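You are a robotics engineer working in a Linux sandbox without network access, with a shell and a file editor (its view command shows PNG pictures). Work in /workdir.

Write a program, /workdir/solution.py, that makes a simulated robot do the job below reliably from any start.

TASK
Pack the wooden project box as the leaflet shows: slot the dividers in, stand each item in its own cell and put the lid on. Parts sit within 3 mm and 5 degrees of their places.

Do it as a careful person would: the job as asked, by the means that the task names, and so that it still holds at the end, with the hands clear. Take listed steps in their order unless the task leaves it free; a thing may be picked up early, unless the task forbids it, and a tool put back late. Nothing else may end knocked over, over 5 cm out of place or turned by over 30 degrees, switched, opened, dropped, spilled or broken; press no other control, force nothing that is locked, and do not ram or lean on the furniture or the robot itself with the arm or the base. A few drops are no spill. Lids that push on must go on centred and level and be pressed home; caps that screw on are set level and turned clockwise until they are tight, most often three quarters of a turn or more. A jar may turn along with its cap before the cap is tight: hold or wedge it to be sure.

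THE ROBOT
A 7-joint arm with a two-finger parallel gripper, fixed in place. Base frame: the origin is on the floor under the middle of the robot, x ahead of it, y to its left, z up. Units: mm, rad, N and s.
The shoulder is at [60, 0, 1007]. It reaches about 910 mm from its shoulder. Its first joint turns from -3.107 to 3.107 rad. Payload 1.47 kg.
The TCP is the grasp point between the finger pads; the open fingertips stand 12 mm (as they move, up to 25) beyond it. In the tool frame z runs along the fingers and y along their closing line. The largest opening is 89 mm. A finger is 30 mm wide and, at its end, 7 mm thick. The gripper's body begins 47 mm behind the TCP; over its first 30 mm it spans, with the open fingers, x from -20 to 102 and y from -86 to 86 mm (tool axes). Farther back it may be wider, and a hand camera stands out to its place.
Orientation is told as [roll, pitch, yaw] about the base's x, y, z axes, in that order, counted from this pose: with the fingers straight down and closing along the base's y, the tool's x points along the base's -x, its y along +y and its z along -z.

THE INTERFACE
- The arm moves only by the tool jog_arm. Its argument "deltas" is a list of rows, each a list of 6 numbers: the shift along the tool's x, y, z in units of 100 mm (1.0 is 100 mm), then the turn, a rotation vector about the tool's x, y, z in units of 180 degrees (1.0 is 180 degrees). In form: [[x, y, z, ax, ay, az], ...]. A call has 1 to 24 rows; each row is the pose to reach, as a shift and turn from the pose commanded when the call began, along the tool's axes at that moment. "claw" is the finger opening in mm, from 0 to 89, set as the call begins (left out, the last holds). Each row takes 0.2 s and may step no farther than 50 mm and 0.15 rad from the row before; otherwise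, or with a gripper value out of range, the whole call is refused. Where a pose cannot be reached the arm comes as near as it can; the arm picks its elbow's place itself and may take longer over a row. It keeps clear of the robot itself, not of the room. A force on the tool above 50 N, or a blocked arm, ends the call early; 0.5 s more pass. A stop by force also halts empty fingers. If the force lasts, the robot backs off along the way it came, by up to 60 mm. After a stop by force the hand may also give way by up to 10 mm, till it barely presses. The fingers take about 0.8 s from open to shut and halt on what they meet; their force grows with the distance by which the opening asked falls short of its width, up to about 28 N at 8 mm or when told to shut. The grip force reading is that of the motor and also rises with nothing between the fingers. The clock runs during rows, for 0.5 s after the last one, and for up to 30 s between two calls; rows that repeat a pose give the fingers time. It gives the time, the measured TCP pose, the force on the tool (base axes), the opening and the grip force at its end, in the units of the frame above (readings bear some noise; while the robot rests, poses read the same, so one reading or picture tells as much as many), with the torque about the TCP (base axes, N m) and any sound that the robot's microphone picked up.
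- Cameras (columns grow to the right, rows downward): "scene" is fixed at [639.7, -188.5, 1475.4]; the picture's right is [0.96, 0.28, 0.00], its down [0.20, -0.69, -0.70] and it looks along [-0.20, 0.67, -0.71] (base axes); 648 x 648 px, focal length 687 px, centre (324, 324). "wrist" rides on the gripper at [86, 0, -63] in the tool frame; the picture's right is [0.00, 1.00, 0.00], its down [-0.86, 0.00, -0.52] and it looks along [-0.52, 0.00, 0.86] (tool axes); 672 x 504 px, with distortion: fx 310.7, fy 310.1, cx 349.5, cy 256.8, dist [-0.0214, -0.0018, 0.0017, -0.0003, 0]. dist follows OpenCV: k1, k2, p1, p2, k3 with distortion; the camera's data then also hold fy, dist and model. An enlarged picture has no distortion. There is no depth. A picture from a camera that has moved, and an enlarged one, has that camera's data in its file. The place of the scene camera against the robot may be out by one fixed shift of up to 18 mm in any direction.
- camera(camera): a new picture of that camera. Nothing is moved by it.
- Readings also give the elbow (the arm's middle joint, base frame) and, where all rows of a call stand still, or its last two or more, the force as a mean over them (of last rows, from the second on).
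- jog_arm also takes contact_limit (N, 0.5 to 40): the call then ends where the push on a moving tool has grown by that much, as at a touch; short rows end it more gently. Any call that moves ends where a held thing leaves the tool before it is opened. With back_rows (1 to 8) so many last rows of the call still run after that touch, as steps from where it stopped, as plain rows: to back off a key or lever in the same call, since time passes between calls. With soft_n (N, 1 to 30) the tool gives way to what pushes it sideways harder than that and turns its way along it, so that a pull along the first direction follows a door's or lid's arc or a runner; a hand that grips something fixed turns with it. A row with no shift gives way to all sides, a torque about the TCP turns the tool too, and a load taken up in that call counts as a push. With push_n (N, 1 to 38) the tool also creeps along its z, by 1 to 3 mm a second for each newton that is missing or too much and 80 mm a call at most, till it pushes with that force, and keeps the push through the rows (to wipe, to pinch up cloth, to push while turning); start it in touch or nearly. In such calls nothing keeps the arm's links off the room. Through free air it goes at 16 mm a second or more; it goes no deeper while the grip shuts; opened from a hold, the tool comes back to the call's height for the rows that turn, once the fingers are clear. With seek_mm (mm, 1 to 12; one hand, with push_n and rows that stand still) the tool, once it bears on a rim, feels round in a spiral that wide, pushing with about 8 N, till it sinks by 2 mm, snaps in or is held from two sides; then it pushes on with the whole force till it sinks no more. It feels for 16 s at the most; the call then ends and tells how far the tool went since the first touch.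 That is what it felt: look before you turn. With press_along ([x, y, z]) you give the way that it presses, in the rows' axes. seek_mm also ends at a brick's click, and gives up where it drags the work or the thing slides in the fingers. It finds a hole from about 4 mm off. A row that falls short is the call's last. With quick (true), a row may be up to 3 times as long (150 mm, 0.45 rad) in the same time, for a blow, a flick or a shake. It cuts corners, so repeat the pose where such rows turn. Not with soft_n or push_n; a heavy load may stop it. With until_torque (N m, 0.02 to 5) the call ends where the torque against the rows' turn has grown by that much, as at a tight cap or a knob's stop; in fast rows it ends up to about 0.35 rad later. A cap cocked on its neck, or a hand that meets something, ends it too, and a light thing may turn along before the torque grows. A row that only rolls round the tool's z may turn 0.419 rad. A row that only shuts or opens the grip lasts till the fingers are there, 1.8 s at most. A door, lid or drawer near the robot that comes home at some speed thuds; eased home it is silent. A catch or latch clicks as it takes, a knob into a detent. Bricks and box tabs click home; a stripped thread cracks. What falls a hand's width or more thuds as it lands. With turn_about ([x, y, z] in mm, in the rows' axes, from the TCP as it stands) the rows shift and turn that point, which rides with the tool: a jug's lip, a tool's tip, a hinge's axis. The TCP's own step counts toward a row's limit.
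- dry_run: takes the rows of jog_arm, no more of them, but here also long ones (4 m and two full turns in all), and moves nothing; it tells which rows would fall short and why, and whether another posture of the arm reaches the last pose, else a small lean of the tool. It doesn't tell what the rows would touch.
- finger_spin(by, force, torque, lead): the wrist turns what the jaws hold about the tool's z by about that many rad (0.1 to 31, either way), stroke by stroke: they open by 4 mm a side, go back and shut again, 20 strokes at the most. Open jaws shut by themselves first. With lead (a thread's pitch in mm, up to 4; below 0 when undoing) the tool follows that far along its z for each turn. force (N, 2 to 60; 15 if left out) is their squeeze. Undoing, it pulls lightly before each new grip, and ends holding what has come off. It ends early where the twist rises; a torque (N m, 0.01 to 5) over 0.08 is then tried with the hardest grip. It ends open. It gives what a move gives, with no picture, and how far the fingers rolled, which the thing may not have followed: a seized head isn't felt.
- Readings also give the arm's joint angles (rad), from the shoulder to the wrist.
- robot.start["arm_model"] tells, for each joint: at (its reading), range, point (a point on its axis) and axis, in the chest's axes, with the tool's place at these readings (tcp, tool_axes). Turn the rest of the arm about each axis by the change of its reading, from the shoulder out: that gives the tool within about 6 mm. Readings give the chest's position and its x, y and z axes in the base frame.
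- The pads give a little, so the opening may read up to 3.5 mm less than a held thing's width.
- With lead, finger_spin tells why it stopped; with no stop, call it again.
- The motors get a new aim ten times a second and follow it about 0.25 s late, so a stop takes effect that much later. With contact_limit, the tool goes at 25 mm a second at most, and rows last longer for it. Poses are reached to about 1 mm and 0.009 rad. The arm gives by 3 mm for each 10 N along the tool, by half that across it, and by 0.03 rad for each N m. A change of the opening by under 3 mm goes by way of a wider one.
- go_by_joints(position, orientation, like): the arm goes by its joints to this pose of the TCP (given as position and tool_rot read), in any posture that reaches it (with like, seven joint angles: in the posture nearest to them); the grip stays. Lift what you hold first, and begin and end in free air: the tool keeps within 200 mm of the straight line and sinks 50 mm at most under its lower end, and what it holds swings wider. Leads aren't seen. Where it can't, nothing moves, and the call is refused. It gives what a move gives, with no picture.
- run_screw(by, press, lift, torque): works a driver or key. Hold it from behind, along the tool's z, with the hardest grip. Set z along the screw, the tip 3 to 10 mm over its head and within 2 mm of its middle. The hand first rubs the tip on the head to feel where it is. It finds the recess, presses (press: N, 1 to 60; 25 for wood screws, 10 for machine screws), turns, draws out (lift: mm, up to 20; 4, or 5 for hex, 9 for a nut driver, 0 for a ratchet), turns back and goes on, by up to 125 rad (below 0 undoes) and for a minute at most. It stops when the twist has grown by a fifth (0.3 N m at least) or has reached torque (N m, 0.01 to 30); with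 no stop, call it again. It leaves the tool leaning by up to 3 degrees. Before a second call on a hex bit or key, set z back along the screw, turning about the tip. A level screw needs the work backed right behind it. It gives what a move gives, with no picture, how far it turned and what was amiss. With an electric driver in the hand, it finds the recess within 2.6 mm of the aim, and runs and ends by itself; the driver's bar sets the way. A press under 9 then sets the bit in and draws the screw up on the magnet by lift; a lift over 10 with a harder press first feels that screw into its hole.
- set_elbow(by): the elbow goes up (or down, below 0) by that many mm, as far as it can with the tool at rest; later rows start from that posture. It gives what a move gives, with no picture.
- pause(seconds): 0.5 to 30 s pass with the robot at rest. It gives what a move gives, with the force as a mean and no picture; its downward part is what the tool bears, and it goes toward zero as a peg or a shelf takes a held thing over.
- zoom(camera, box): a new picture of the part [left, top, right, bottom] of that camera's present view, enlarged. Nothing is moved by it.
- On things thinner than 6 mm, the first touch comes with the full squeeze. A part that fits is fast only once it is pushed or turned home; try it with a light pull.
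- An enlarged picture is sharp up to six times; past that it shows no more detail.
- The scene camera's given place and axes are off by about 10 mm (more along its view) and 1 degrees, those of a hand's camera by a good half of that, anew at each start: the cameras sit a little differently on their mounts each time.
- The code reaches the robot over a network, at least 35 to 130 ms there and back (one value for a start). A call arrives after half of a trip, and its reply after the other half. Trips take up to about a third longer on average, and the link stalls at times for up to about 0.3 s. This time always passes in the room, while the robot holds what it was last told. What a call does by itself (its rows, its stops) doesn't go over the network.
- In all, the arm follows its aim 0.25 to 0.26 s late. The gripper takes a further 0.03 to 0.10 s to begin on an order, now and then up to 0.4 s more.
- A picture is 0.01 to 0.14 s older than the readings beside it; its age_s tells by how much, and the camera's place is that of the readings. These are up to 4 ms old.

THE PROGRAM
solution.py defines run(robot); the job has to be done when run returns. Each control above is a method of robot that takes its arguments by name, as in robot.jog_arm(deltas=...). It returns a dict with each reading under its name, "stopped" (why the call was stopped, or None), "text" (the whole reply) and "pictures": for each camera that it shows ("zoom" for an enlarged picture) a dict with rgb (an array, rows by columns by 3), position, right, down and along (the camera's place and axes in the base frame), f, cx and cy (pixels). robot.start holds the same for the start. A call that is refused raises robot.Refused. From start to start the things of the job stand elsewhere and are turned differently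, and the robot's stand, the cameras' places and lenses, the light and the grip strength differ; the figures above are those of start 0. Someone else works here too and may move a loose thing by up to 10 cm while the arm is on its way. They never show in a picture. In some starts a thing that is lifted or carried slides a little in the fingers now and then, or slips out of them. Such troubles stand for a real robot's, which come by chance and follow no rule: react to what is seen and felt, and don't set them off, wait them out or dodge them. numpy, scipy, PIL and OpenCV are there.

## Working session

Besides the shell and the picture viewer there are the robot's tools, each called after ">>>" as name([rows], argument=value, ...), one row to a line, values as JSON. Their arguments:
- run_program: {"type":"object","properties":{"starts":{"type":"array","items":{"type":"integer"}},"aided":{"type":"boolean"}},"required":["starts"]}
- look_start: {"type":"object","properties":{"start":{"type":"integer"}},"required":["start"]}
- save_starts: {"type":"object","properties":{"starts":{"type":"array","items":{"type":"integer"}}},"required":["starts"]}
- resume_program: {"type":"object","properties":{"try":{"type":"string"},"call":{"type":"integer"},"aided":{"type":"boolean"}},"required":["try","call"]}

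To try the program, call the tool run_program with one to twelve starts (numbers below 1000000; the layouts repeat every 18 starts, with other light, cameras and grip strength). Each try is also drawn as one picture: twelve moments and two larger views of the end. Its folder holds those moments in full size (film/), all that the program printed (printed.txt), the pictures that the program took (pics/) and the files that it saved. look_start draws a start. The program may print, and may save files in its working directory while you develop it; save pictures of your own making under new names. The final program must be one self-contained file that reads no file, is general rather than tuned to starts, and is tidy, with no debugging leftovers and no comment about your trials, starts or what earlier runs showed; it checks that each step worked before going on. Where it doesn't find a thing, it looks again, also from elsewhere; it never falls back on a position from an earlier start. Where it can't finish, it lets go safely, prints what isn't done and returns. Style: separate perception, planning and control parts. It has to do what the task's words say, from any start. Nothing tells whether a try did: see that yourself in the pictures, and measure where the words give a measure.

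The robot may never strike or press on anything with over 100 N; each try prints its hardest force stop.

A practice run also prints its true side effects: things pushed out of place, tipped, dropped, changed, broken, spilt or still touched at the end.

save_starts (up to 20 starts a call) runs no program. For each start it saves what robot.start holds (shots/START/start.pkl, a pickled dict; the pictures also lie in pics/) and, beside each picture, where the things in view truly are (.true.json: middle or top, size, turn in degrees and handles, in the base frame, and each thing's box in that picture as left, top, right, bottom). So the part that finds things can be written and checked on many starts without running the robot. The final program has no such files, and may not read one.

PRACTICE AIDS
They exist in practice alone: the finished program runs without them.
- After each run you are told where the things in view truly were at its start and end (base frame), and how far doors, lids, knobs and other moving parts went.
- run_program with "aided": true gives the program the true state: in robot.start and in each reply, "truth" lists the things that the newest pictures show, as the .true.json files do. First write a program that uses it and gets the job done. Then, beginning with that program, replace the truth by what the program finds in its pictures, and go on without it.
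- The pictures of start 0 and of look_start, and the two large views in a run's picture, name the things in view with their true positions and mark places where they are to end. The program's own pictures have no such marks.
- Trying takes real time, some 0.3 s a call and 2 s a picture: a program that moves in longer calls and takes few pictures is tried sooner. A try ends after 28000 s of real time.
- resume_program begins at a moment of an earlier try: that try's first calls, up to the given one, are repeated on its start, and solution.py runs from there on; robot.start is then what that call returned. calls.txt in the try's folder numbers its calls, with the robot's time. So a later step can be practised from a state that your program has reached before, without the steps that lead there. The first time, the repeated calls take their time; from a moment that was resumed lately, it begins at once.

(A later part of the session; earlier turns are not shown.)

View /workdir/v/sc0.png

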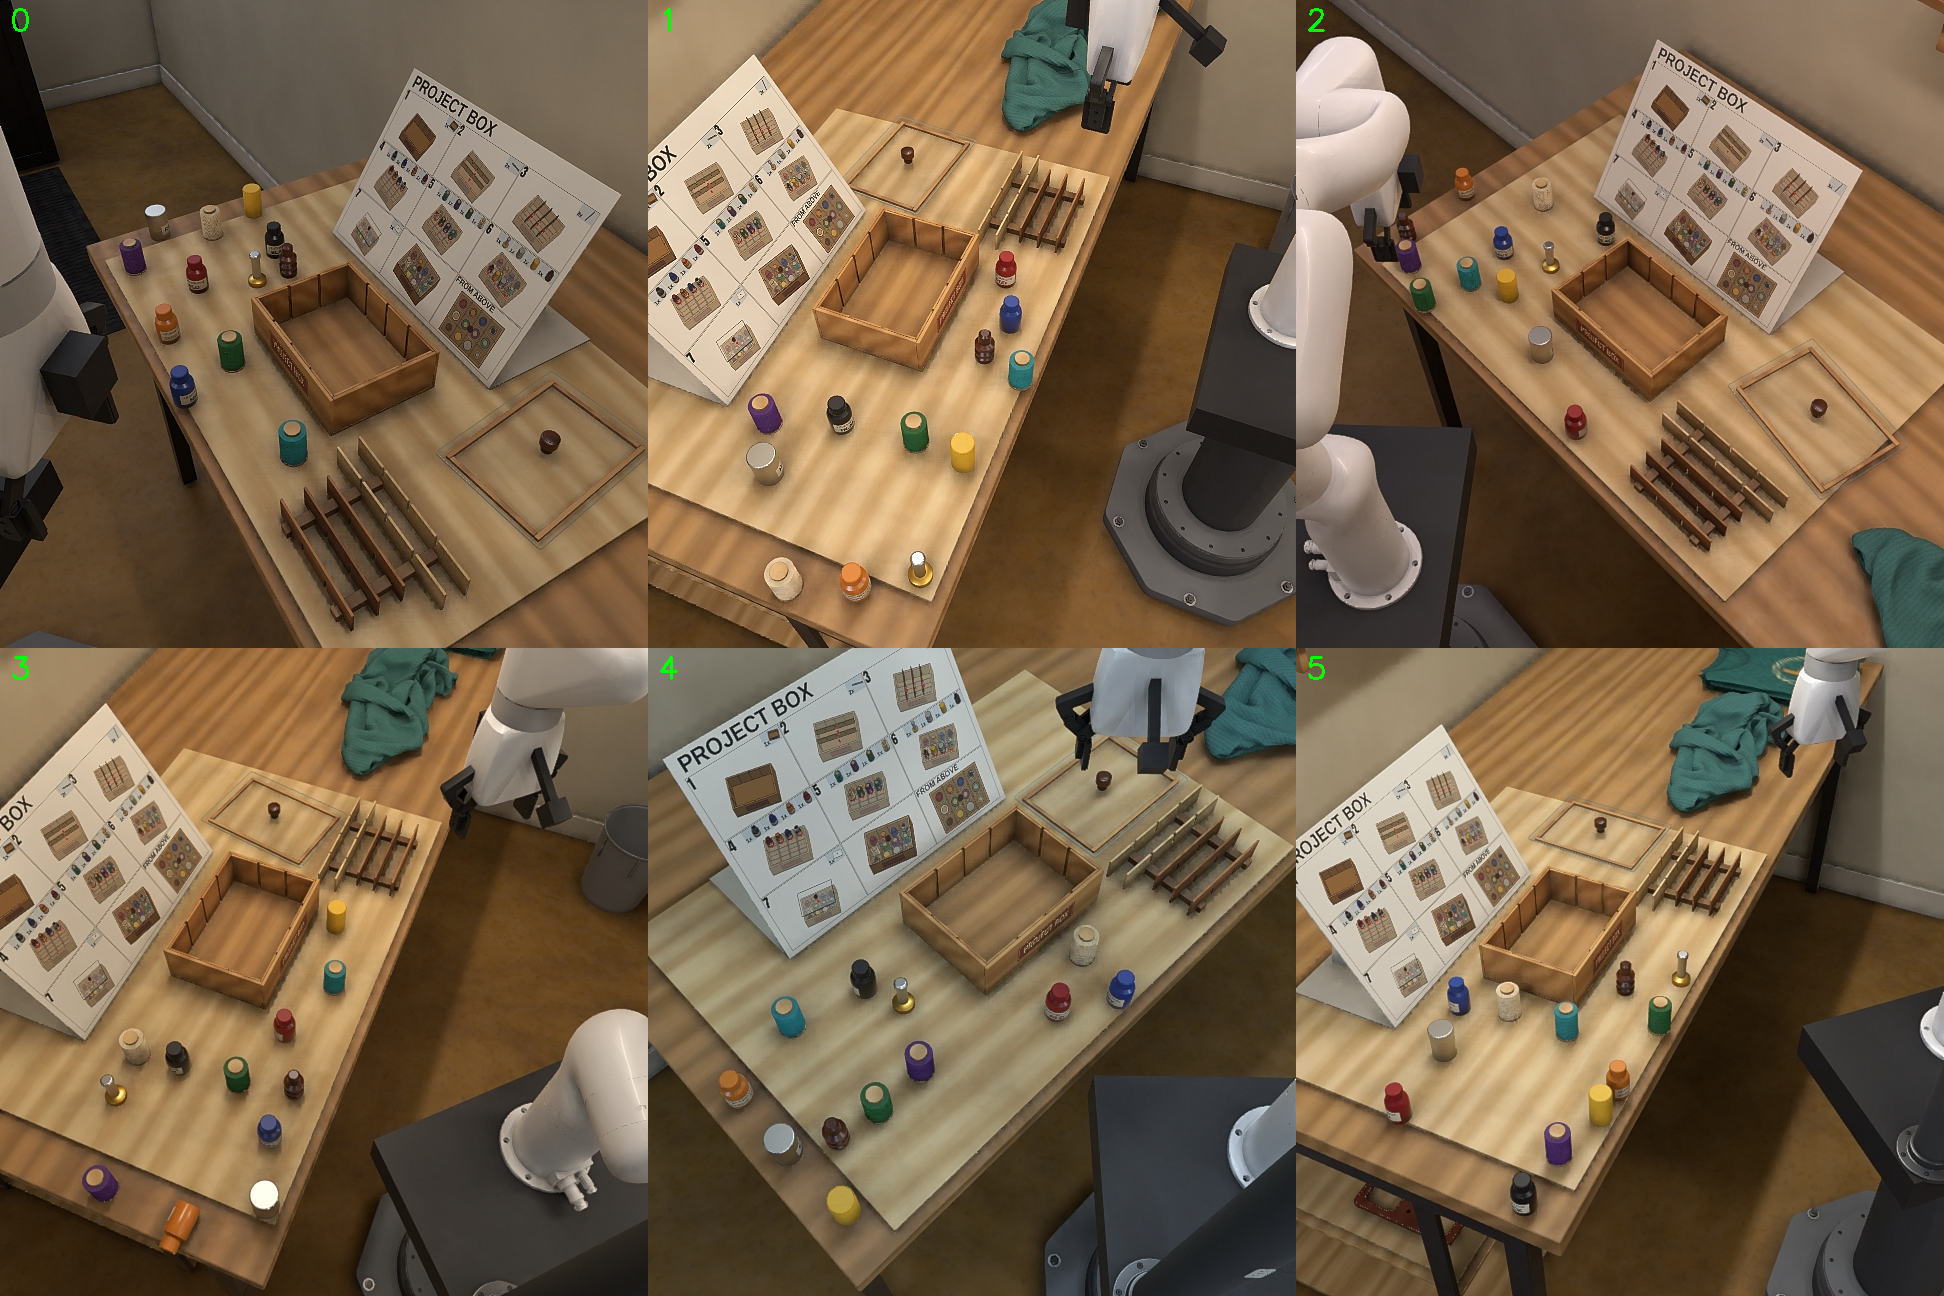

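View /workdir/v/sc1.png

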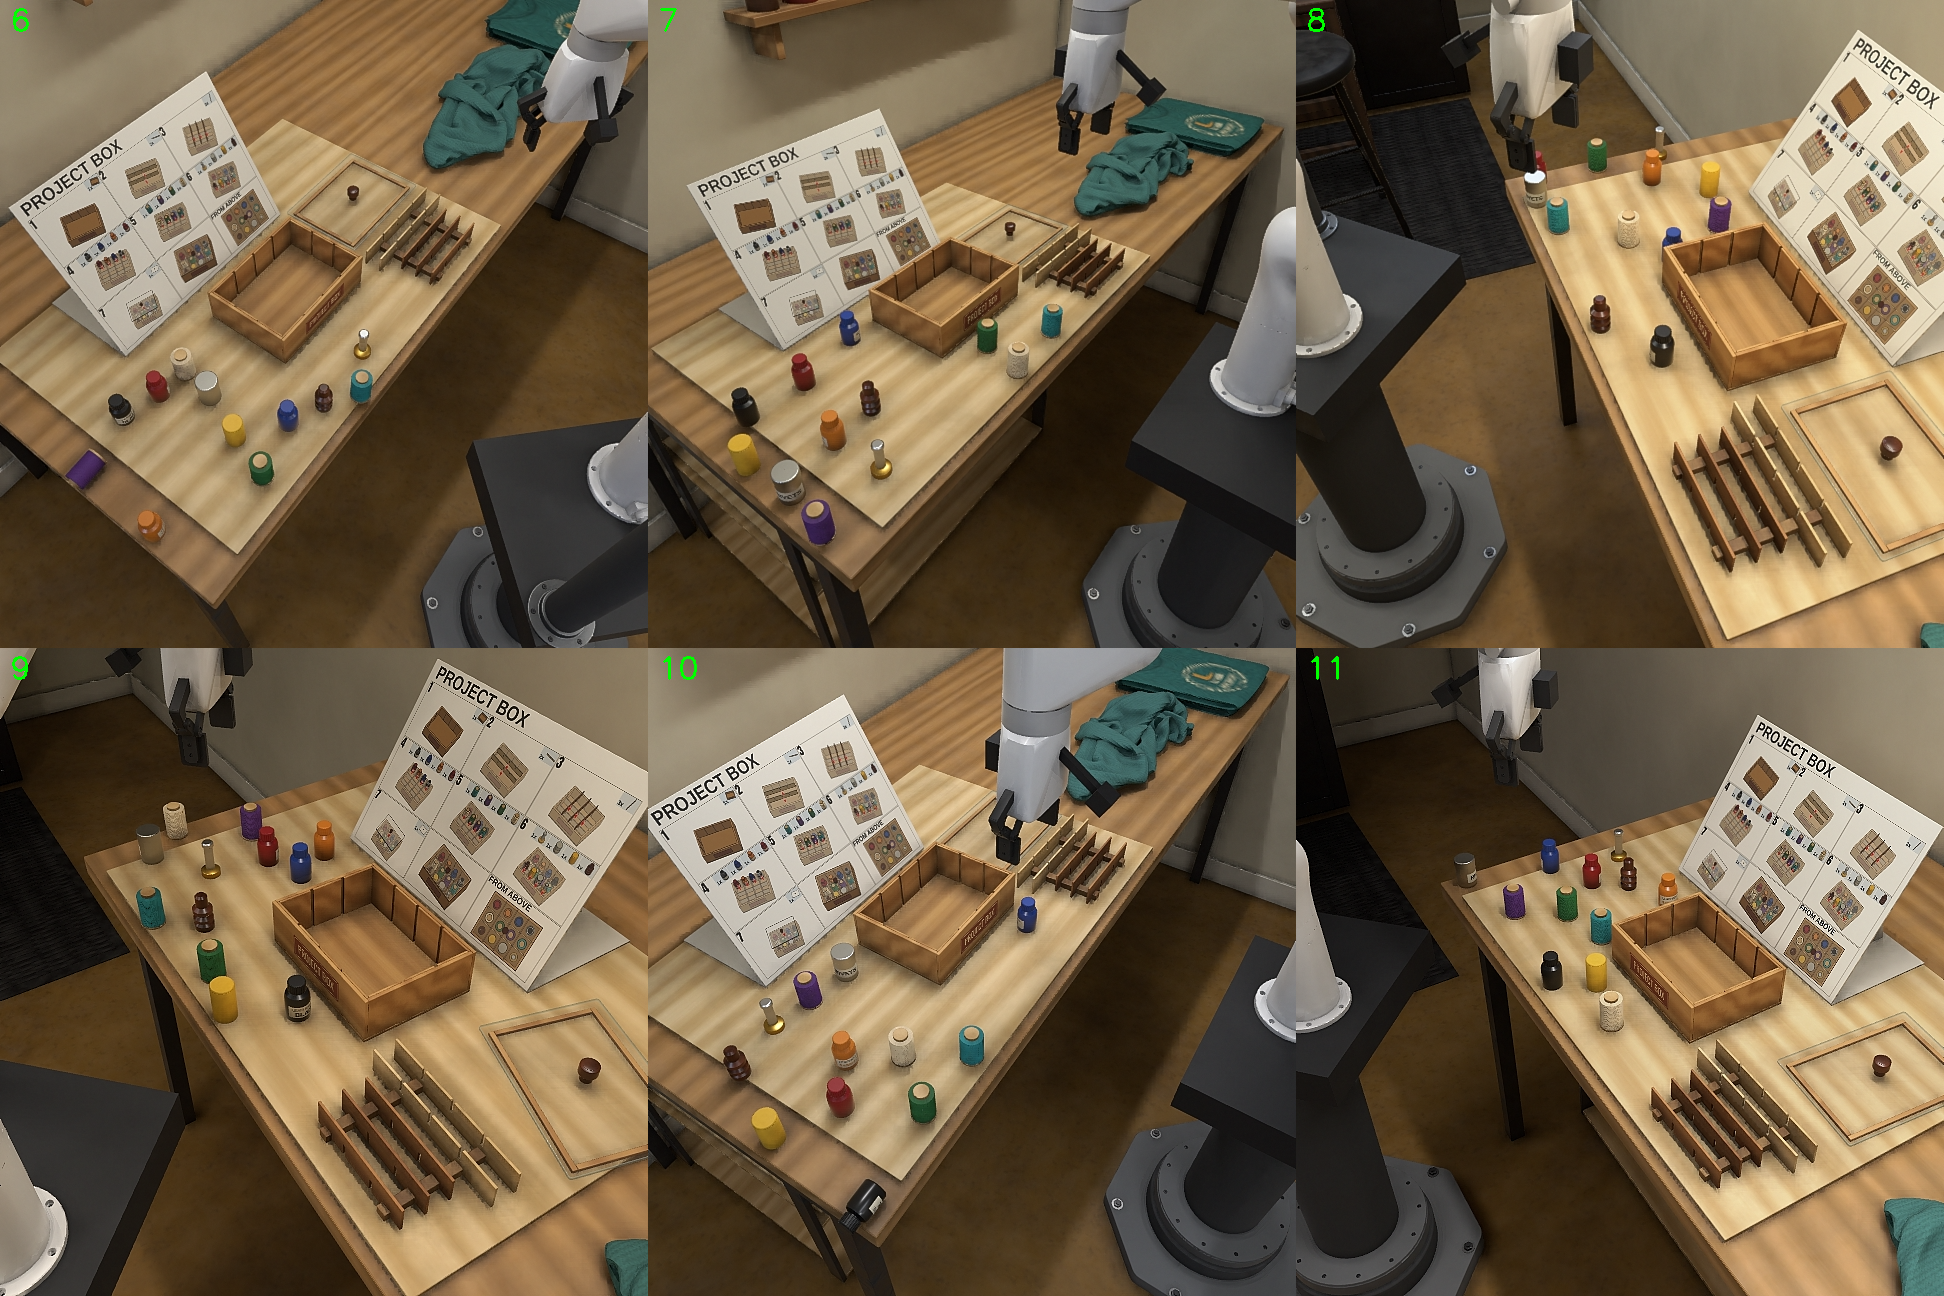

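View /workdir/v/sc2.png

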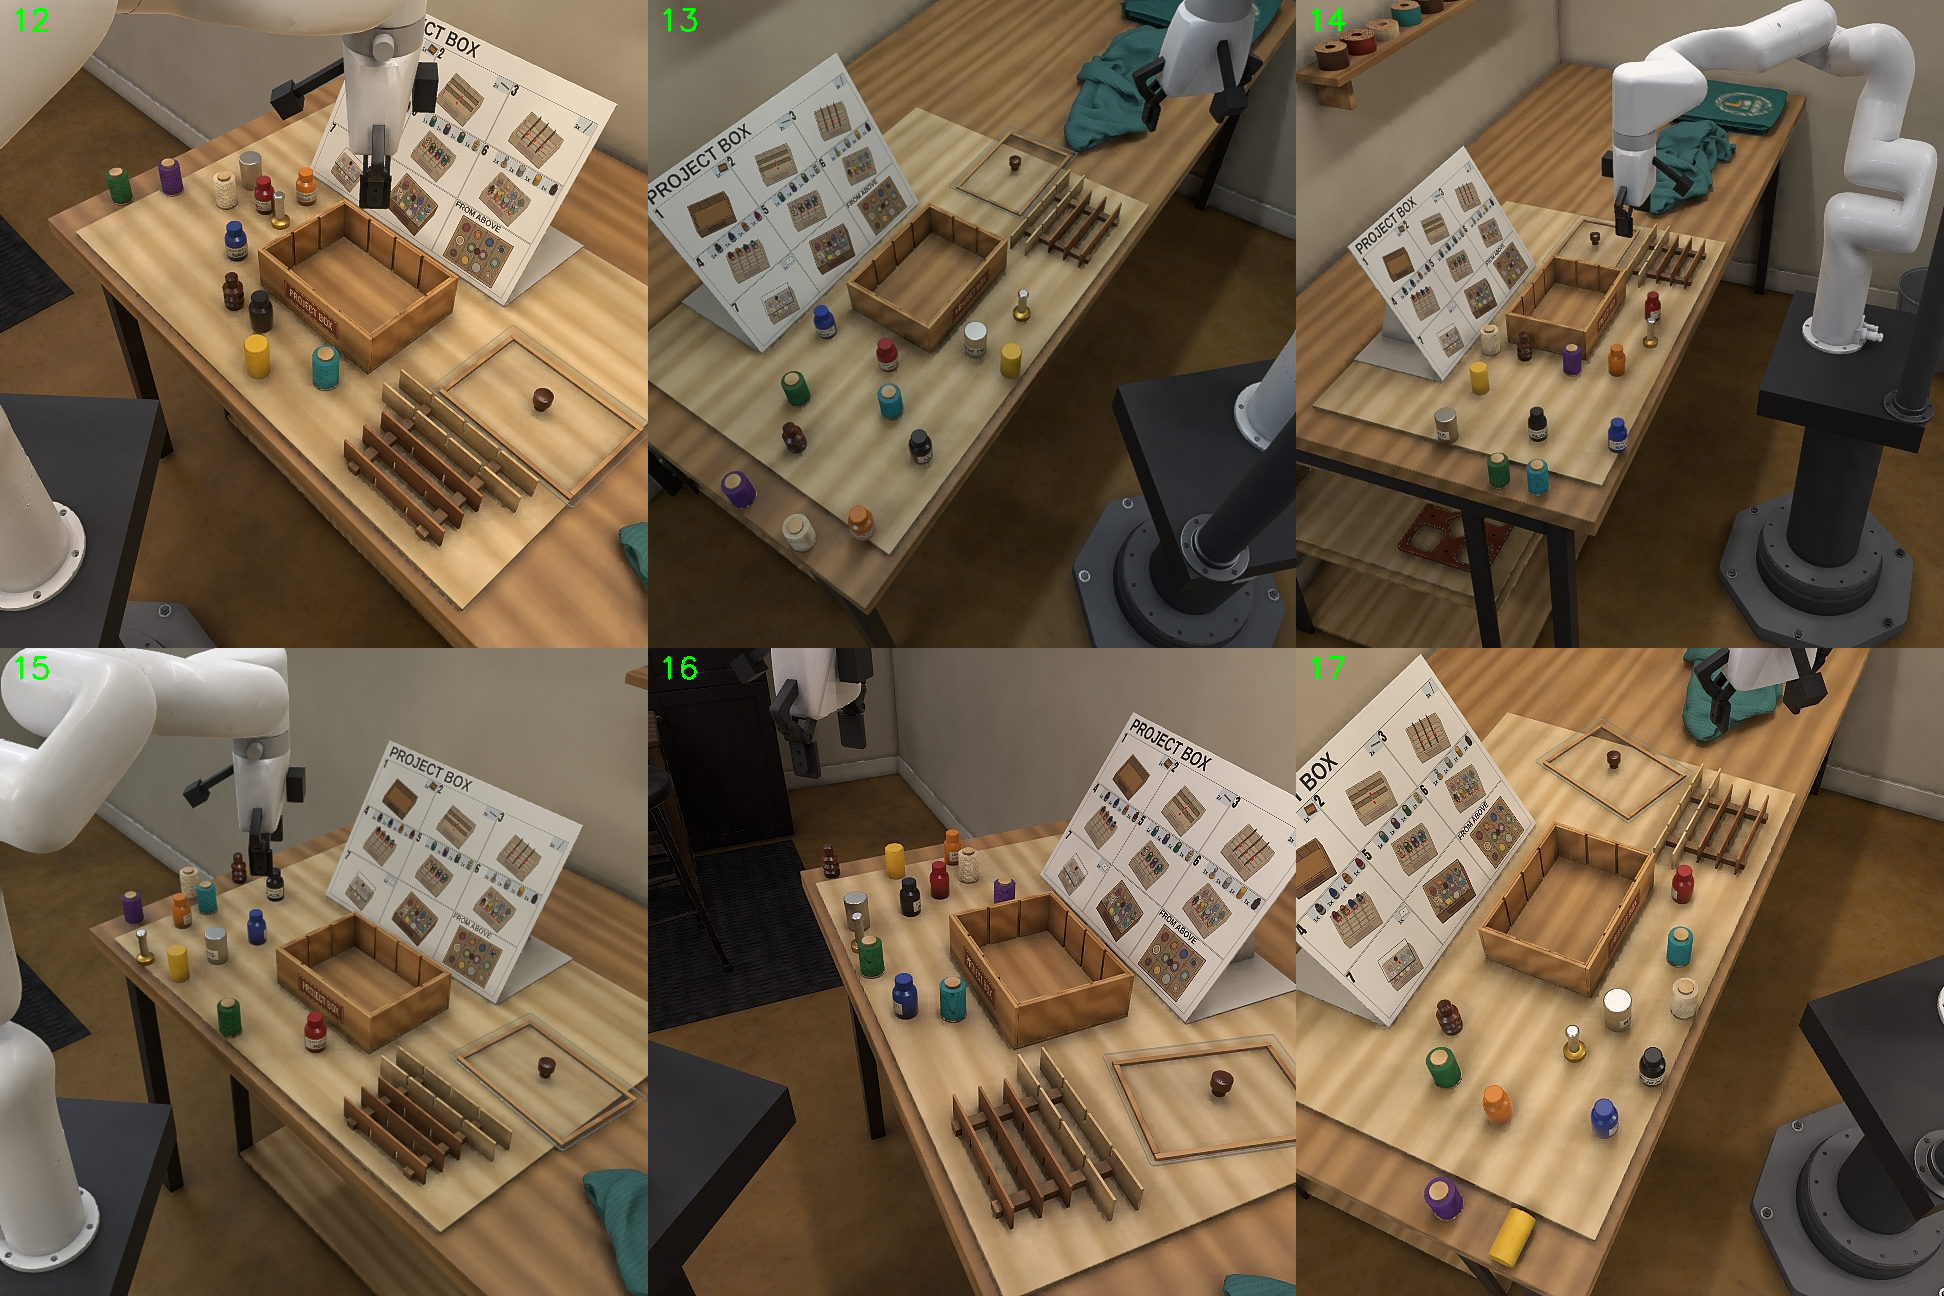

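```bash
cd /workdir; python3 -c "
import json,pickle
for i in range(18):
    d=json.load(open(f'shots/{i}/pics/000_scene.true.json'))
    print(i, [k for k in d.keys()])
    for t in d['things']:
        if 'divider' not in t['name']: print('   ',t['name'][:12],t['centre'],t['size'],t['yaw'],t['tilt'],t['foot_top_z'], [k for k in t if k not in ('name','centre','size','yaw','tilt','foot_top_z','box')])
"
```

```text
0 ['time_s', 'things']
    small dye bo [222.0, 570.0, 778.0] [33.0, 33.0, 59.0] -3.0 0 [749.0, 808.0] []
    small dye bo [224.0, 452.0, 778.0] [33.0, 33.0, 59.0] 75.0 0 [749.0, 808.0] []
    small dye bo [295.0, 346.0, 778.0] [33.0, 33.0, 59.0] 95.0 0 [749.0, 808.0] []
    small dye bo [314.0, 686.0, 778.0] [33.0, 33.0, 59.0] 50.0 0 [749.0, 808.0] []
    waxed thread [191.0, 710.0, 777.0] [36.0, 36.0, 56.0] -153.0 0 [749.0, 805.0] []
    waxed thread [334.0, 426.0, 777.0] [36.0, 36.0, 56.0] 89.0 0 [749.0, 805.0] []
    waxed thread [102.0, 588.0, 777.0] [36.0, 36.0, 56.0] 114.0 0 [749.0, 805.0] []
    waxed thread [464.0, 295.0, 777.0] [36.0, 36.0, 56.0] 23.0 0 [749.0, 805.0] []
    edge slicker [352.0, 640.0, 778.0] [29.0, 29.0, 59.0] -120.0 0 [749.0, 808.0] []
    beeswax stic [239.0, 789.0, 776.0] [32.0, 32.0, 55.0] -32.0 0 [749.0, 804.0] []
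    rivet tin [95.0, 696.0, 767.0] [37.0, 37.0, 54.0] 124.0 0 [740.0, 794.0] []
1 ['time_s', 'things']
    small dye bo [490.0, 100.0, 778.0] [33.0, 33.0, 59.0] 171.0 0 [749.0, 808.0] []
    small dye bo [489.0, 611.0, 769.0] [33.0, 33.0, 59.0] -135.0 0 [740.0, 799.0] []
    small dye bo [453.0, 181.0, 778.0] [33.0, 33.0, 59.0] 38.0 0 [749.0, 808.0] []
    small dye bo [607.0, 426.0, 778.0] [33.0, 33.0, 59.0] -98.0 0 [749.0, 808.0] []
    waxed thread [567.0, 640.0, 768.0] [36.0, 36.0, 56.0] -24.0 0 [740.0, 796.0] []
    waxed thread [503.0, 412.0, 777.0] [36.0, 36.0, 56.0] -99.0 0 [749.0, 805.0] []
    waxed thread [701.0, 461.0, 777.0] [36.0, 36.0, 56.0] -162.0 0 [749.0, 805.0] []
    waxed thread [406.0, 268.0, 777.0] [36.0, 36.0, 56.0] 66.0 0 [749.0, 805.0] []
    edge slicker [468.0, 249.0, 778.0] [29.0, 29.0, 59.0] -150.0 0 [749.0, 808.0] []
    beeswax stic [433.0, 417.0, 776.0] [32.0, 32.0, 55.0] -35.0 0 [749.0, 804.0] []
    rivet tin [660.0, 525.0, 776.0] [37.0, 37.0, 54.0] -22.0 0 [749.0, 803.0] []
2 ['time_s', 'things']
    small dye bo [322.0, 211.0, 778.0] [33.0, 33.0, 59.0] 103.0 0 [749.0, 808.0] []
    small dye bo [90.0, 702.0, 769.0] [33.0, 33.0, 59.0] 52.0 0 [740.0, 799.0] []
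    small dye bo [177.0, 556.0, 778.0] [33.0, 33.0, 59.0] -14.0 0 [749.0, 808.0] []
    small dye bo [350.0, 593.0, 778.0] [33.0, 33.0, 59.0] 7.0 0 [749.0, 808.0] []
    waxed thread [234.0, 674.0, 777.0] [36.0, 36.0, 56.0] 71.0 0 [749.0, 805.0] []
    waxed thread [58.0, 441.0, 777.0] [36.0, 36.0, 56.0] -50.0 0 [749.0, 805.0] []
    waxed thread [21.0, 523.0, 777.0] [36.0, 36.0, 56.0] -11.0 0 [749.0, 805.0] []
    waxed thread [127.0, 488.0, 777.0] [36.0, 36.0, 56.0] 110.0 0 [749.0, 805.0] []
    edge slicker [2.0, 595.0, 769.0] [29.0, 29.0, 59.0] -75.0 0 [740.0, 799.0] []
    beeswax stic [195.0, 463.0, 776.0] [32.0, 32.0, 55.0] -96.0 0 [749.0, 804.0] []
    rivet tin [260.0, 347.0, 776.0] [37.0, 37.0, 54.0] 133.0 0 [749.0, 803.0] []
3 ['time_s', 'things']
    small dye bo [362.0, 270.0, 778.0] [33.0, 33.0, 59.0] 151.0 0 [749.0, 808.0] []
    small dye bo [154.0, 498.0, 755.0] [33.0, 33.0, 59.0] -134.0 92 [731.0, 780.0] []
    small dye bo [220.0, 349.0, 778.0] [33.0, 33.0, 59.0] -128.0 0 [749.0, 808.0] []
    small dye bo [372.0, 431.0, 778.0] [33.0, 33.0, 59.0] -173.0 0 [749.0, 808.0] []
    waxed thread [414.0, 483.0, 777.0] [36.0, 36.0, 56.0] -4.0 0 [749.0, 805.0] []
    waxed thread [315.0, 361.0, 777.0] [36.0, 36.0, 56.0] 134.0 0 [749.0, 805.0] []
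    waxed thread [243.0, 573.0, 768.0] [36.0, 36.0, 56.0] -114.0 0 [740.0, 796.0] []
    waxed thread [412.0, 166.0, 777.0] [36.0, 36.0, 56.0] -89.0 0 [749.0, 805.0] []
    edge slicker [270.0, 293.0, 778.0] [29.0, 29.0, 59.0] -21.0 0 [749.0, 808.0] []
    beeswax stic [520.0, 115.0, 776.0] [32.0, 32.0, 55.0] -86.0 0 [749.0, 804.0] []
    rivet tin [137.0, 386.0, 776.0] [37.0, 37.0, 54.0] 82.0 0 [749.0, 803.0] []
4 ['time_s', 'things']
    small dye bo [250.0, 261.0, 778.0] [33.0, 33.0, 59.0] -92.0 0 [749.0, 808.0] []
    small dye bo [130.0, 659.0, 769.0] [33.0, 33.0, 59.0] -44.0 0 [740.0, 799.0] []
    small dye bo [269.0, 177.0, 778.0] [33.0, 33.0, 59.0] -168.0 0 [749.0, 808.0] []
    small dye bo [281.0, 514.0, 778.0] [33.0, 33.0, 59.0] 166.0 0 [749.0, 808.0] []
    waxed thread [337.0, 222.0, 777.0] [36.0, 36.0, 56.0] 115.0 0 [749.0, 805.0] []
    waxed thread [110.0, 484.0, 777.0] [36.0, 36.0, 56.0] -128.0 0 [749.0, 805.0] []
    waxed thread [165.0, 435.0, 777.0] [36.0, 36.0, 56.0] -138.0 0 [749.0, 805.0] []
    waxed thread [224.0, 605.0, 777.0] [36.0, 36.0, 56.0] -98.0 0 [749.0, 805.0] []
    edge slicker [73.0, 530.0, 778.0] [29.0, 29.0, 59.0] 48.0 0 [749.0, 808.0] []
    beeswax stic [-9.0, 513.0, 767.0] [32.0, 32.0, 55.0] -53.0 0 [740.0, 795.0] []
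    rivet tin [60.0, 590.0, 767.0] [37.0, 37.0, 54.0] 54.0 0 [740.0, 794.0] []
5 ['time_s', 'things']
    small dye bo [197.0, 819.0, 778.0] [33.0, 33.0, 59.0] -177.0 0 [749.0, 808.0] []
    small dye bo [132.0, 527.0, 778.0] [33.0, 33.0, 59.0] -38.0 0 [749.0, 808.0] []
    small dye bo [370.0, 696.0, 778.0] [33.0, 33.0, 59.0] 170.0 0 [749.0, 808.0] []
    small dye bo [9.0, 697.0, 769.0] [33.0, 33.0, 59.0] -168.0 0 [740.0, 799.0] []
    waxed thread [334.0, 628.0, 777.0] [36.0, 36.0, 56.0] 25.0 0 [749.0, 805.0] []
    waxed thread [228.0, 425.0, 777.0] [36.0, 36.0, 56.0] 119.0 0 [749.0, 805.0] []
    waxed thread [60.0, 636.0, 777.0] [36.0, 36.0, 56.0] -61.0 0 [749.0, 805.0] []
    waxed thread [265.0, 559.0, 777.0] [36.0, 36.0, 56.0] -49.0 0 [749.0, 805.0] []
    edge slicker [320.0, 445.0, 778.0] [29.0, 29.0, 59.0] 48.0 0 [749.0, 808.0] []
    beeswax stic [100.0, 564.0, 776.0] [32.0, 32.0, 55.0] -125.0 0 [749.0, 804.0] []
    rivet tin [289.0, 738.0, 776.0] [37.0, 37.0, 54.0] 47.0 0 [749.0, 803.0] []
6 ['time_s', 'things']
    small dye bo [314.0, 704.0, 778.0] [33.0, 33.0, 59.0] 64.0 0 [749.0, 808.0] []
    small dye bo [92.0, 715.0, 769.0] [33.0, 33.0, 59.0] 31.0 0 [740.0, 799.0] []
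    small dye bo [232.0, 502.0, 778.0] [33.0, 33.0, 59.0] 111.0 0 [749.0, 808.0] []
    small dye bo [280.0, 761.0, 778.0] [33.0, 33.0, 59.0] -34.0 0 [749.0, 808.0] []
    waxed thread [351.0, 662.0, 777.0] [36.0, 36.0, 56.0] 139.0 0 [749.0, 805.0] []
    waxed thread [151.0, 551.0, 777.0] [36.0, 36.0, 56.0] -168.0 0 [749.0, 805.0] []
    waxed thread [194.0, 816.0, 757.0] [36.0, 36.0, 56.0] 43.0 91 [736.0, 778.0] []
    waxed thread [267.0, 379.0, 777.0] [36.0, 36.0, 56.0] 161.0 0 [749.0, 805.0] []
    edge slicker [255.0, 442.0, 778.0] [29.0, 29.0, 59.0] 138.0 0 [749.0, 808.0] []
    beeswax stic [218.0, 587.0, 776.0] [32.0, 32.0, 55.0] 12.0 0 [749.0, 804.0] []
    rivet tin [298.0, 623.0, 776.0] [37.0, 37.0, 54.0] 110.0 0 [749.0, 803.0] []
7 ['time_s', 'things']
    small dye bo [627.0, 438.0, 778.0] [33.0, 33.0, 59.0] 63.0 0 [749.0, 808.0] []
    small dye bo [500.0, 489.0, 778.0] [33.0, 33.0, 59.0] 112.0 0 [749.0, 808.0] []
    small dye bo [648.0, 319.0, 778.0] [33.0, 33.0, 59.0] -23.0 0 [749.0, 808.0] []
    small dye bo [637.0, 539.0, 778.0] [33.0, 33.0, 59.0] 64.0 0 [749.0, 808.0] []
    waxed thread [374.0, 206.0, 777.0] [36.0, 36.0, 56.0] 83.0 0 [749.0, 805.0] []
    waxed thread [449.0, 188.0, 777.0] [36.0, 36.0, 56.0] -64.0 0 [749.0, 805.0] []
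    waxed thread [409.0, 595.0, 768.0] [36.0, 36.0, 56.0] 55.0 0 [740.0, 796.0] []
    waxed thread [384.0, 87.0, 777.0] [36.0, 36.0, 56.0] -86.0 0 [749.0, 805.0] []
    edge slicker [503.0, 412.0, 778.0] [29.0, 29.0, 59.0] 25.0 0 [749.0, 808.0] []
    beeswax stic [570.0, 590.0, 767.0] [32.0, 32.0, 55.0] -109.0 0 [740.0, 795.0] []
    rivet tin [485.0, 581.0, 767.0] [37.0, 37.0, 54.0] -136.0 0 [740.0, 794.0] []
8 ['time_s', 'things']
    small dye bo [180.0, 442.0, 769.0] [33.0, 33.0, 59.0] -54.0 0 [740.0, 799.0] []
    small dye bo [369.0, 516.0, 778.0] [33.0, 33.0, 59.0] -153.0 0 [749.0, 808.0] []
    small dye bo [479.0, 335.0, 778.0] [33.0, 33.0, 59.0] 59.0 0 [749.0, 808.0] []
    small dye bo [542.0, 139.0, 778.0] [33.0, 33.0, 59.0] -97.0 0 [749.0, 808.0] []
    waxed thread [399.0, 349.0, 777.0] [36.0, 36.0, 56.0] -164.0 0 [749.0, 805.0] []
    waxed thread [258.0, 526.0, 768.0] [36.0, 36.0, 56.0] 93.0 0 [740.0, 796.0] []
    waxed thread [519.0, 441.0, 777.0] [36.0, 36.0, 56.0] 97.0 0 [749.0, 805.0] []
    waxed thread [281.0, 333.0, 777.0] [36.0, 36.0, 56.0] 68.0 0 [749.0, 805.0] []
    edge slicker [440.0, 160.0, 778.0] [29.0, 29.0, 59.0] -126.0 0 [749.0, 808.0] []
    beeswax stic [472.0, 525.0, 776.0] [32.0, 32.0, 55.0] -113.0 0 [749.0, 804.0] []
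    rivet tin [214.0, 380.0, 776.0] [37.0, 37.0, 54.0] 2.0 0 [749.0, 803.0] []
9 ['time_s', 'things']
    small dye bo [140.0, 676.0, 778.0] [33.0, 33.0, 59.0] 148.0 0 [749.0, 808.0] []
    small dye bo [222.0, 711.0, 778.0] [33.0, 33.0, 59.0] -156.0 0 [749.0, 808.0] []
    small dye bo [201.0, 645.0, 778.0] [33.0, 33.0, 59.0] 177.0 0 [749.0, 808.0] []
    small dye bo [269.0, 365.0, 778.0] [33.0, 33.0, 59.0] 59.0 0 [749.0, 808.0] []
    waxed thread [-35.0, 730.0, 768.0] [36.0, 36.0, 56.0] -112.0 0 [740.0, 796.0] []
    waxed thread [141.0, 408.0, 777.0] [36.0, 36.0, 56.0] -168.0 0 [749.0, 805.0] []
    waxed thread [93.0, 741.0, 777.0] [36.0, 36.0, 56.0] 36.0 0 [749.0, 805.0] []
    waxed thread [19.0, 496.0, 777.0] [36.0, 36.0, 56.0] -140.0 0 [749.0, 805.0] []
    edge slicker [96.0, 501.0, 778.0] [29.0, 29.0, 59.0] 153.0 0 [749.0, 808.0] []
    beeswax stic [180.0, 342.0, 776.0] [32.0, 32.0, 55.0] 95.0 0 [749.0, 804.0] []
    rivet tin [-42.0, 643.0, 776.0] [37.0, 37.0, 54.0] -125.0 0 [749.0, 803.0] []
10 ['time_s', 'things']
    small dye bo [528.0, 506.0, 778.0] [33.0, 33.0, 59.0] 52.0 0 [749.0, 808.0] []
    small dye bo [572.0, 446.0, 778.0] [33.0, 33.0, 59.0] -98.0 0 [749.0, 808.0] []
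    small dye bo [495.0, 70.0, 778.0] [33.0, 33.0, 59.0] 106.0 0 [749.0, 808.0] []
    small dye bo [418.0, 599.0, 755.0] [33.0, 33.0, 59.0] 178.0 92 [731.0, 780.0] []
    waxed thread [509.0, 396.0, 777.0] [36.0, 36.0, 56.0] -86.0 0 [749.0, 805.0] []
    waxed thread [432.0, 453.0, 777.0] [36.0, 36.0, 56.0] -160.0 0 [749.0, 805.0] []
    waxed thread [691.0, 391.0, 777.0] [36.0, 36.0, 56.0] 77.0 0 [749.0, 805.0] []
    waxed thread [428.0, 342.0, 777.0] [36.0, 36.0, 56.0] 34.0 0 [749.0, 805.0] []
    edge slicker [684.0, 542.0, 778.0] [29.0, 29.0, 59.0] -56.0 0 [749.0, 808.0] []
    beeswax stic [579.0, 587.0, 767.0] [32.0, 32.0, 55.0] -154.0 0 [740.0, 795.0] []
    rivet tin [681.0, 318.0, 776.0] [37.0, 37.0, 54.0] -138.0 0 [749.0, 803.0] []
11 ['time_s', 'things']
    small dye bo [395.0, 402.0, 778.0] [33.0, 33.0, 59.0] 151.0 0 [749.0, 808.0] []
    small dye bo [539.0, 376.0, 778.0] [33.0, 33.0, 59.0] 48.0 0 [749.0, 808.0] []
    small dye bo [308.0, 430.0, 778.0] [33.0, 33.0, 59.0] -121.0 0 [749.0, 808.0] []
    small dye bo [411.0, 128.0, 778.0] [33.0, 33.0, 59.0] -128.0 0 [749.0, 808.0] []
    waxed thread [523.0, 65.0, 777.0] [36.0, 36.0, 56.0] 69.0 0 [749.0, 805.0] []
    waxed thread [381.0, 302.0, 777.0] [36.0, 36.0, 56.0] 66.0 0 [749.0, 805.0] []
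    waxed thread [292.0, 286.0, 777.0] [36.0, 36.0, 56.0] -98.0 0 [749.0, 805.0] []
    waxed thread [454.0, 256.0, 777.0] [36.0, 36.0, 56.0] -129.0 0 [749.0, 805.0] []
    edge slicker [460.0, 411.0, 778.0] [29.0, 29.0, 59.0] 66.0 0 [749.0, 808.0] []
    beeswax stic [479.0, 141.0, 776.0] [32.0, 32.0, 55.0] 28.0 0 [749.0, 804.0] []
    rivet tin [170.0, 364.0, 767.0] [37.0, 37.0, 54.0] 111.0 0 [740.0, 794.0] []
12 ['time_s', 'things']
    small dye bo [261.0, 596.0, 778.0] [33.0, 33.0, 59.0] -43.0 0 [749.0, 808.0] []
    small dye bo [325.0, 621.0, 778.0] [33.0, 33.0, 59.0] 6.0 0 [749.0, 808.0] []
    small dye bo [230.0, 486.0, 778.0] [33.0, 33.0, 59.0] 28.0 0 [749.0, 808.0] []
    small dye bo [283.0, 345.0, 778.0] [33.0, 33.0, 59.0] -177.0 0 [749.0, 808.0] []
    waxed thread [197.0, 608.0, 777.0] [36.0, 36.0, 56.0] 64.0 0 [749.0, 805.0] []
    waxed thread [20.0, 621.0, 768.0] [36.0, 36.0, 56.0] 110.0 0 [740.0, 796.0] []
    waxed thread [103.0, 637.0, 777.0] [36.0, 36.0, 56.0] -68.0 0 [749.0, 805.0] []
    waxed thread [376.0, 253.0, 777.0] [36.0, 36.0, 56.0] 51.0 0 [749.0, 805.0] []
    edge slicker [240.0, 383.0, 778.0] [29.0, 29.0, 59.0] 109.0 0 [749.0, 808.0] []
    beeswax stic [287.0, 266.0, 776.0] [32.0, 32.0, 55.0] -112.0 0 [749.0, 804.0] []
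    rivet tin [232.0, 659.0, 776.0] [37.0, 37.0, 54.0] 160.0 0 [749.0, 803.0] []
13 ['time_s', 'things']
    small dye bo [267.0, 564.0, 778.0] [33.0, 33.0, 59.0] -61.0 0 [749.0, 808.0] []
    small dye bo [9.0, 626.0, 778.0] [33.0, 33.0, 59.0] -80.0 0 [749.0, 808.0] []
    small dye bo [349.0, 656.0, 778.0] [33.0, 33.0, 59.0] -117.0 0 [749.0, 808.0] []
    small dye bo [102.0, 535.0, 778.0] [33.0, 33.0, 59.0] -28.0 0 [749.0, 808.0] []
    waxed thread [14.0, 709.0, 768.0] [36.0, 36.0, 56.0] -135.0 0 [740.0, 796.0] []
    waxed thread [232.0, 706.0, 777.0] [36.0, 36.0, 56.0] 138.0 0 [749.0, 805.0] []
    waxed thread [90.0, 790.0, 768.0] [36.0, 36.0, 56.0] 74.0 0 [740.0, 796.0] []
    waxed thread [183.0, 568.0, 777.0] [36.0, 36.0, 56.0] 124.0 0 [749.0, 805.0] []
    edge slicker [151.0, 711.0, 778.0] [29.0, 29.0, 59.0] -153.0 0 [749.0, 808.0] []
    beeswax stic [219.0, 377.0, 776.0] [32.0, 32.0, 55.0] -159.0 0 [749.0, 804.0] []
    rivet tin [267.0, 423.0, 776.0] [37.0, 37.0, 54.0] -118.0 0 [749.0, 803.0] []
14 ['time_s', 'things']
    small dye bo [417.0, 82.0, 778.0] [33.0, 33.0, 59.0] -90.0 0 [749.0, 808.0] []
    small dye bo [426.0, 267.0, 778.0] [33.0, 33.0, 59.0] -11.0 0 [749.0, 808.0] []
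    small dye bo [356.0, 454.0, 778.0] [33.0, 33.0, 59.0] -128.0 0 [749.0, 808.0] []
    small dye bo [494.0, 476.0, 778.0] [33.0, 33.0, 59.0] -134.0 0 [749.0, 808.0] []
    waxed thread [677.0, 292.0, 777.0] [36.0, 36.0, 56.0] 167.0 0 [749.0, 805.0] []
    waxed thread [513.0, 588.0, 768.0] [36.0, 36.0, 56.0] 16.0 0 [740.0, 796.0] []
    waxed thread [506.0, 293.0, 777.0] [36.0, 36.0, 56.0] -4.0 0 [749.0, 805.0] []
    waxed thread [448.0, 579.0, 768.0] [36.0, 36.0, 56.0] -34.0 0 [740.0, 796.0] []
    edge slicker [607.0, 288.0, 778.0] [29.0, 29.0, 59.0] 166.0 0 [749.0, 808.0] []
    beeswax stic [643.0, 402.0, 776.0] [32.0, 32.0, 55.0] 146.0 0 [749.0, 804.0] []
    rivet tin [638.0, 533.0, 776.0] [37.0, 37.0, 54.0] 139.0 0 [749.0, 803.0] []
15 ['time_s', 'things']
    small dye bo [351.0, 346.0, 778.0] [33.0, 33.0, 59.0] 29.0 0 [749.0, 808.0] []
    small dye bo [80.0, 650.0, 778.0] [33.0, 33.0, 59.0] 108.0 0 [749.0, 808.0] []
    small dye bo [221.0, 611.0, 778.0] [33.0, 33.0, 59.0] 142.0 0 [749.0, 808.0] []
    small dye bo [232.0, 752.0, 778.0] [33.0, 33.0, 59.0] -19.0 0 [749.0, 808.0] []
    waxed thread [69.0, 763.0, 768.0] [36.0, 36.0, 56.0] 158.0 0 [740.0, 796.0] []
    waxed thread [218.0, 370.0, 777.0] [36.0, 36.0, 56.0] -65.0 0 [749.0, 805.0] []
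    waxed thread [-15.0, 668.0, 768.0] [36.0, 36.0, 56.0] 92.0 0 [740.0, 796.0] []
    waxed thread [115.0, 700.0, 777.0] [36.0, 36.0, 56.0] 66.0 0 [749.0, 805.0] []
    edge slicker [151.0, 822.0, 769.0] [29.0, 29.0, 59.0] -133.0 0 [740.0, 799.0] []
    beeswax stic [110.0, 496.0, 776.0] [32.0, 32.0, 55.0] 61.0 0 [749.0, 804.0] []
    rivet tin [163.0, 552.0, 776.0] [37.0, 37.0, 54.0] -64.0 0 [749.0, 803.0] []
16 ['time_s', 'things']
    small dye bo [151.0, 677.0, 778.0] [33.0, 33.0, 59.0] -122.0 0 [749.0, 808.0] []
    small dye bo [125.0, 792.0, 778.0] [33.0, 33.0, 59.0] 88.0 0 [749.0, 808.0] []
    small dye bo [237.0, 385.0, 778.0] [33.0, 33.0, 59.0] -73.0 0 [749.0, 808.0] []
    small dye bo [130.0, 611.0, 778.0] [33.0, 33.0, 59.0] 130.0 0 [749.0, 808.0] []
    waxed thread [175.0, 746.0, 777.0] [36.0, 36.0, 56.0] 111.0 0 [749.0, 805.0] []
    waxed thread [151.0, 448.0, 777.0] [36.0, 36.0, 56.0] 17.0 0 [749.0, 805.0] []
    waxed thread [268.0, 674.0, 777.0] [36.0, 36.0, 56.0] 83.0 0 [749.0, 805.0] []
    waxed thread [297.0, 406.0, 777.0] [36.0, 36.0, 56.0] -136.0 0 [749.0, 805.0] []
    edge slicker [-63.0, 681.0, 769.0] [29.0, 29.0, 59.0] 155.0 0 [740.0, 799.0] []
    beeswax stic [52.0, 709.0, 776.0] [32.0, 32.0, 55.0] -173.0 0 [749.0, 804.0] []
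    rivet tin [73.0, 542.0, 776.0] [37.0, 37.0, 54.0] -151.0 0 [749.0, 803.0] []
17 ['time_s', 'things']
    small dye bo [395.0, 304.0, 778.0] [33.0, 33.0, 59.0] 131.0 0 [749.0, 808.0] []
    small dye bo [154.0, 655.0, 778.0] [33.0, 33.0, 59.0] 111.0 0 [749.0, 808.0] []
    small dye bo [91.0, 540.0, 778.0] [33.0, 33.0, 59.0] -6.0 0 [749.0, 808.0] []
    small dye bo [133.0, 461.0, 778.0] [33.0, 33.0, 59.0] -125.0 0 [749.0, 808.0] []
    waxed thread [212.0, 382.0, 777.0] [36.0, 36.0, 56.0] 54.0 0 [749.0, 805.0] []
    waxed thread [226.0, 705.0, 777.0] [36.0, 36.0, 56.0] -82.0 0 [749.0, 805.0] []
    waxed thread [69.0, 743.0, 768.0] [36.0, 36.0, 56.0] -110.0 0 [740.0, 796.0] []
    waxed thread [292.0, 354.0, 777.0] [36.0, 36.0, 56.0] 17.0 0 [749.0, 805.0] []
    edge slicker [296.0, 682.0, 778.0] [29.0, 29.0, 59.0] 14.0 0 [749.0, 808.0] []
    beeswax stic [3.0, 683.0, 756.0] [32.0, 32.0, 55.0] 46.0 90 [738.0, 774.0] []
    rivet tin [225.0, 472.0, 776.0] [37.0, 37.0, 54.0] -22.0 0 [749.0, 803.0] []
```

```bash
cd /workdir; cat > solution.py <<'E'
import numpy as np, pickle
def run(robot):
    boxes=[[330,60,630,390],[380,90,490,200],[430,120,540,230],[490,150,610,270],[360,135,470,245],[410,170,520,280],[465,210,575,320],[330,180,440,290],[370,220,480,330],[420,270,530,380],
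      [240,250,450,460],[270,430,480,640],[440,360,648,568],[100,170,320,390],[230,200,338,308]]
    for b in boxes:
        r=robot.zoom(camera='scene',box=b)
        p=r['pictures']['zoom']
        print({k:(v if k!='rgb' else v.shape) for k,v in p.items()})
    print(r['text']); print(r.keys())
E
```

```text
(no output)
```

>>> run_program(starts=[0], aided=true)

```text
start 0: the program ran to its end; ended at 2 s after 15 calls; force stops 0; side effects: none; picture: runs/002_start0/film.png
truly, at the start (base frame, mm): long divider middle [596.0, 221.0, 767.0], turned -45.0 degrees; long divider middle [618.0, 243.0, 767.0], turned -45.0 degrees; short divider middle [530.0, 155.0, 767.0], turned -45.0 degrees; short divider middle [552.0, 177.0, 767.0], turned -45.0 degrees; short divider middle [574.0, 199.0, 767.0], turned -45.0 degrees; small dye bottle middle [222.0, 570.0, 778.0], turned -3.0 degrees; small dye bottle middle [224.0, 452.0, 778.0], turned 75.0 degrees; small dye bottle middle [295.0, 346.0, 778.0], turned 95.0 degrees; small dye bottle middle [314.0, 686.0, 778.0], turned 50.0 degrees; waxed thread spool middle [191.0, 710.0, 777.0], turned -153.0 degrees; waxed thread spool middle [334.0, 426.0, 777.0], turned 89.0 degrees; waxed thread spool middle [102.0, 588.0, 777.0], turned 114.0 degrees; waxed thread spool middle [464.0, 295.0, 777.0], turned 23.0 degrees; edge slicker middle [352.0, 640.0, 778.0], turned -120.0 degrees; beeswax stick middle [239.0, 789.0, 776.0], turned -32.0 degrees; rivet tin middle [95.0, 696.0, 767.0], turned 124.0 degrees
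truly, at the end (base frame, mm): long divider middle [596.0, 221.0, 767.0], turned -45.0 degrees; long divider middle [618.0, 243.0, 767.0], turned -45.0 degrees; short divider middle [530.0, 155.0, 767.0], turned -45.0 degrees; short divider middle [552.0, 177.0, 767.0], turned -45.0 degrees; short divider middle [574.0, 199.0, 767.0], turned -45.0 degrees; small dye bottle middle [222.0, 570.0, 778.0], turned -3.0 degrees; small dye bottle middle [224.0, 452.0, 778.0], turned 75.0 degrees; small dye bottle middle [295.0, 346.0, 778.0], turned 95.0 degrees; small dye bottle middle [314.0, 686.0, 778.0], turned 50.0 degrees; waxed thread spool middle [191.0, 710.0, 777.0], turned -153.0 degrees; waxed thread spool middle [334.0, 426.0, 777.0], turned 89.0 degrees; waxed thread spool middle [102.0, 588.0, 777.0], turned 114.0 degrees; waxed thread spool middle [464.0, 295.0, 777.0], turned 23.0 degrees; edge slicker middle [352.0, 640.0, 778.0], turned -120.0 degrees; beeswax stick middle [239.0, 789.0, 776.0], turned -32.0 degrees; rivet tin middle [95.0, 696.0, 767.0], turned 124.0 degrees
': -506.6, 'cy': 907.2, 'age_s': 0.084, 'rgb': (648, 648, 3)}
{'position': array([ 639.7, -188.5, 1475.4]), 'right': array([0.9603, 0.2788, 0.    ]), 'down': array([ 0.1991, -0.6857, -0.7001]), 'along': array([-0.1952,  0.6723, -0.714 ]), 'f': 4046.1, 'cx': -830.6, 'cy': 671.6, 'age_s': 0.061, 'rgb': (648, 648, 3)}
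{'position': array([ 639.7, -188.5, 1475.4]), 'right': array([0.9603, 0.2788, 0.    ]), 'down': array([ 0.1991, -0.6857, -0.7001]), 'along': array([-0.1952,  0.6723, -0.714 ]), 'f': 4046.1, 'cx': -35.3, 'cy': 848.3, 'age_s': 0.095, 'rgb': (648, 648, 3)}
{'position': array([ 639.7, -188.5, 1475.4]), 'right': array([0.9603, 0.2788, 0.    ]), 'down': array([ 0.1991, -0.6857, -0.7001]), 'along': array([-0.1952,  0.6723, -0.714 ]), 'f': 4046.1, 'cx': -271.0, 'cy': 612.7, 'age_s': 0.052, 'rgb': (648, 648, 3)}
{'position': array([ 639.7, -188.5, 1475.4]), 'right': array([0.9603, 0.2788, 0.    ]), 'down': array([ 0.1991, -0.6857, -0.7001]), 'along': array([-0.1952,  0.6723, -0.714 ]), 'f': 4046.1, 'cx': -565.5, 'cy': 318.1, 'age_s': 0.076, 'rgb': (648, 648, 3)}
{'position': array([ 639.7, -188.5, 1475.4]), 'right': array([0.9603, 0.2788, 0.    ]), 'down': array([ 0.1991, -0.6857, -0.7001]), 'along': array([-0.1952,  0.6723, -0.714 ]), 'f': 2119.4, 'cx': 259.2, 'cy': 228.3, 'age_s': 0.083, 'rgb': (648, 648, 3)}
{'position': array([ 639.7, -188.5, 1475.4]), 'right': array([0.9603, 0.2788, 0.    ]), 'down': array([ 0.1991, -0.6857, -0.7001]), 'along': array([-0.1952,  0.6723, -0.714 ]), 'f': 2119.4, 'cx': 166.6, 'cy': -327.1, 'age_s': 0.06, 'rgb': (648, 648, 3)}
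{'position': array([ 639.7, -188.5, 1475.4]), 'right': array([0.9603, 0.2788, 0.    ]), 'down': array([ 0.1991, -0.6857, -0.7001]), 'along': array([-0.1952,  0.6723, -0.714 ]), 'f': 2139.8, 'cx': -361.4, 'cy': -112.2, 'age_s': 0.037, 'rgb': (648, 648, 3)}
{'position': array([ 639.7, -188.5, 1475.4]), 'right': array([0.9603, 0.2788, 0.    ]), 'down': array([ 0.1991, -0.6857, -0.7001]), 'along': array([-0.1952,  0.6723, -0.714 ]), 'f': 2023.1, 'cx': 659.8, 'cy': 453.6, 'age_s': 0.081, 'rgb': (648, 648, 3)}
{'position': array([ 639.7, -188.5, 1475.4]), 'right': array([0.9603, 0.2788, 0.    ]), 'down': array([ 0.1991, -0.6857, -0.7001]), 'along': array([-0.1952,  0.6723, -0.714 ]), 'f': 4121.0, 'cx': 564.0, 'cy': 744.0, 'age_s': 0.048, 'rgb': (648, 648, 3)}
6.00 times; it has an f, cx and cy of its own
dict_keys(['stopped', 'text', '6.00 times; it has an f, cx and cy of its own', 'truth', 'pictures'])
```

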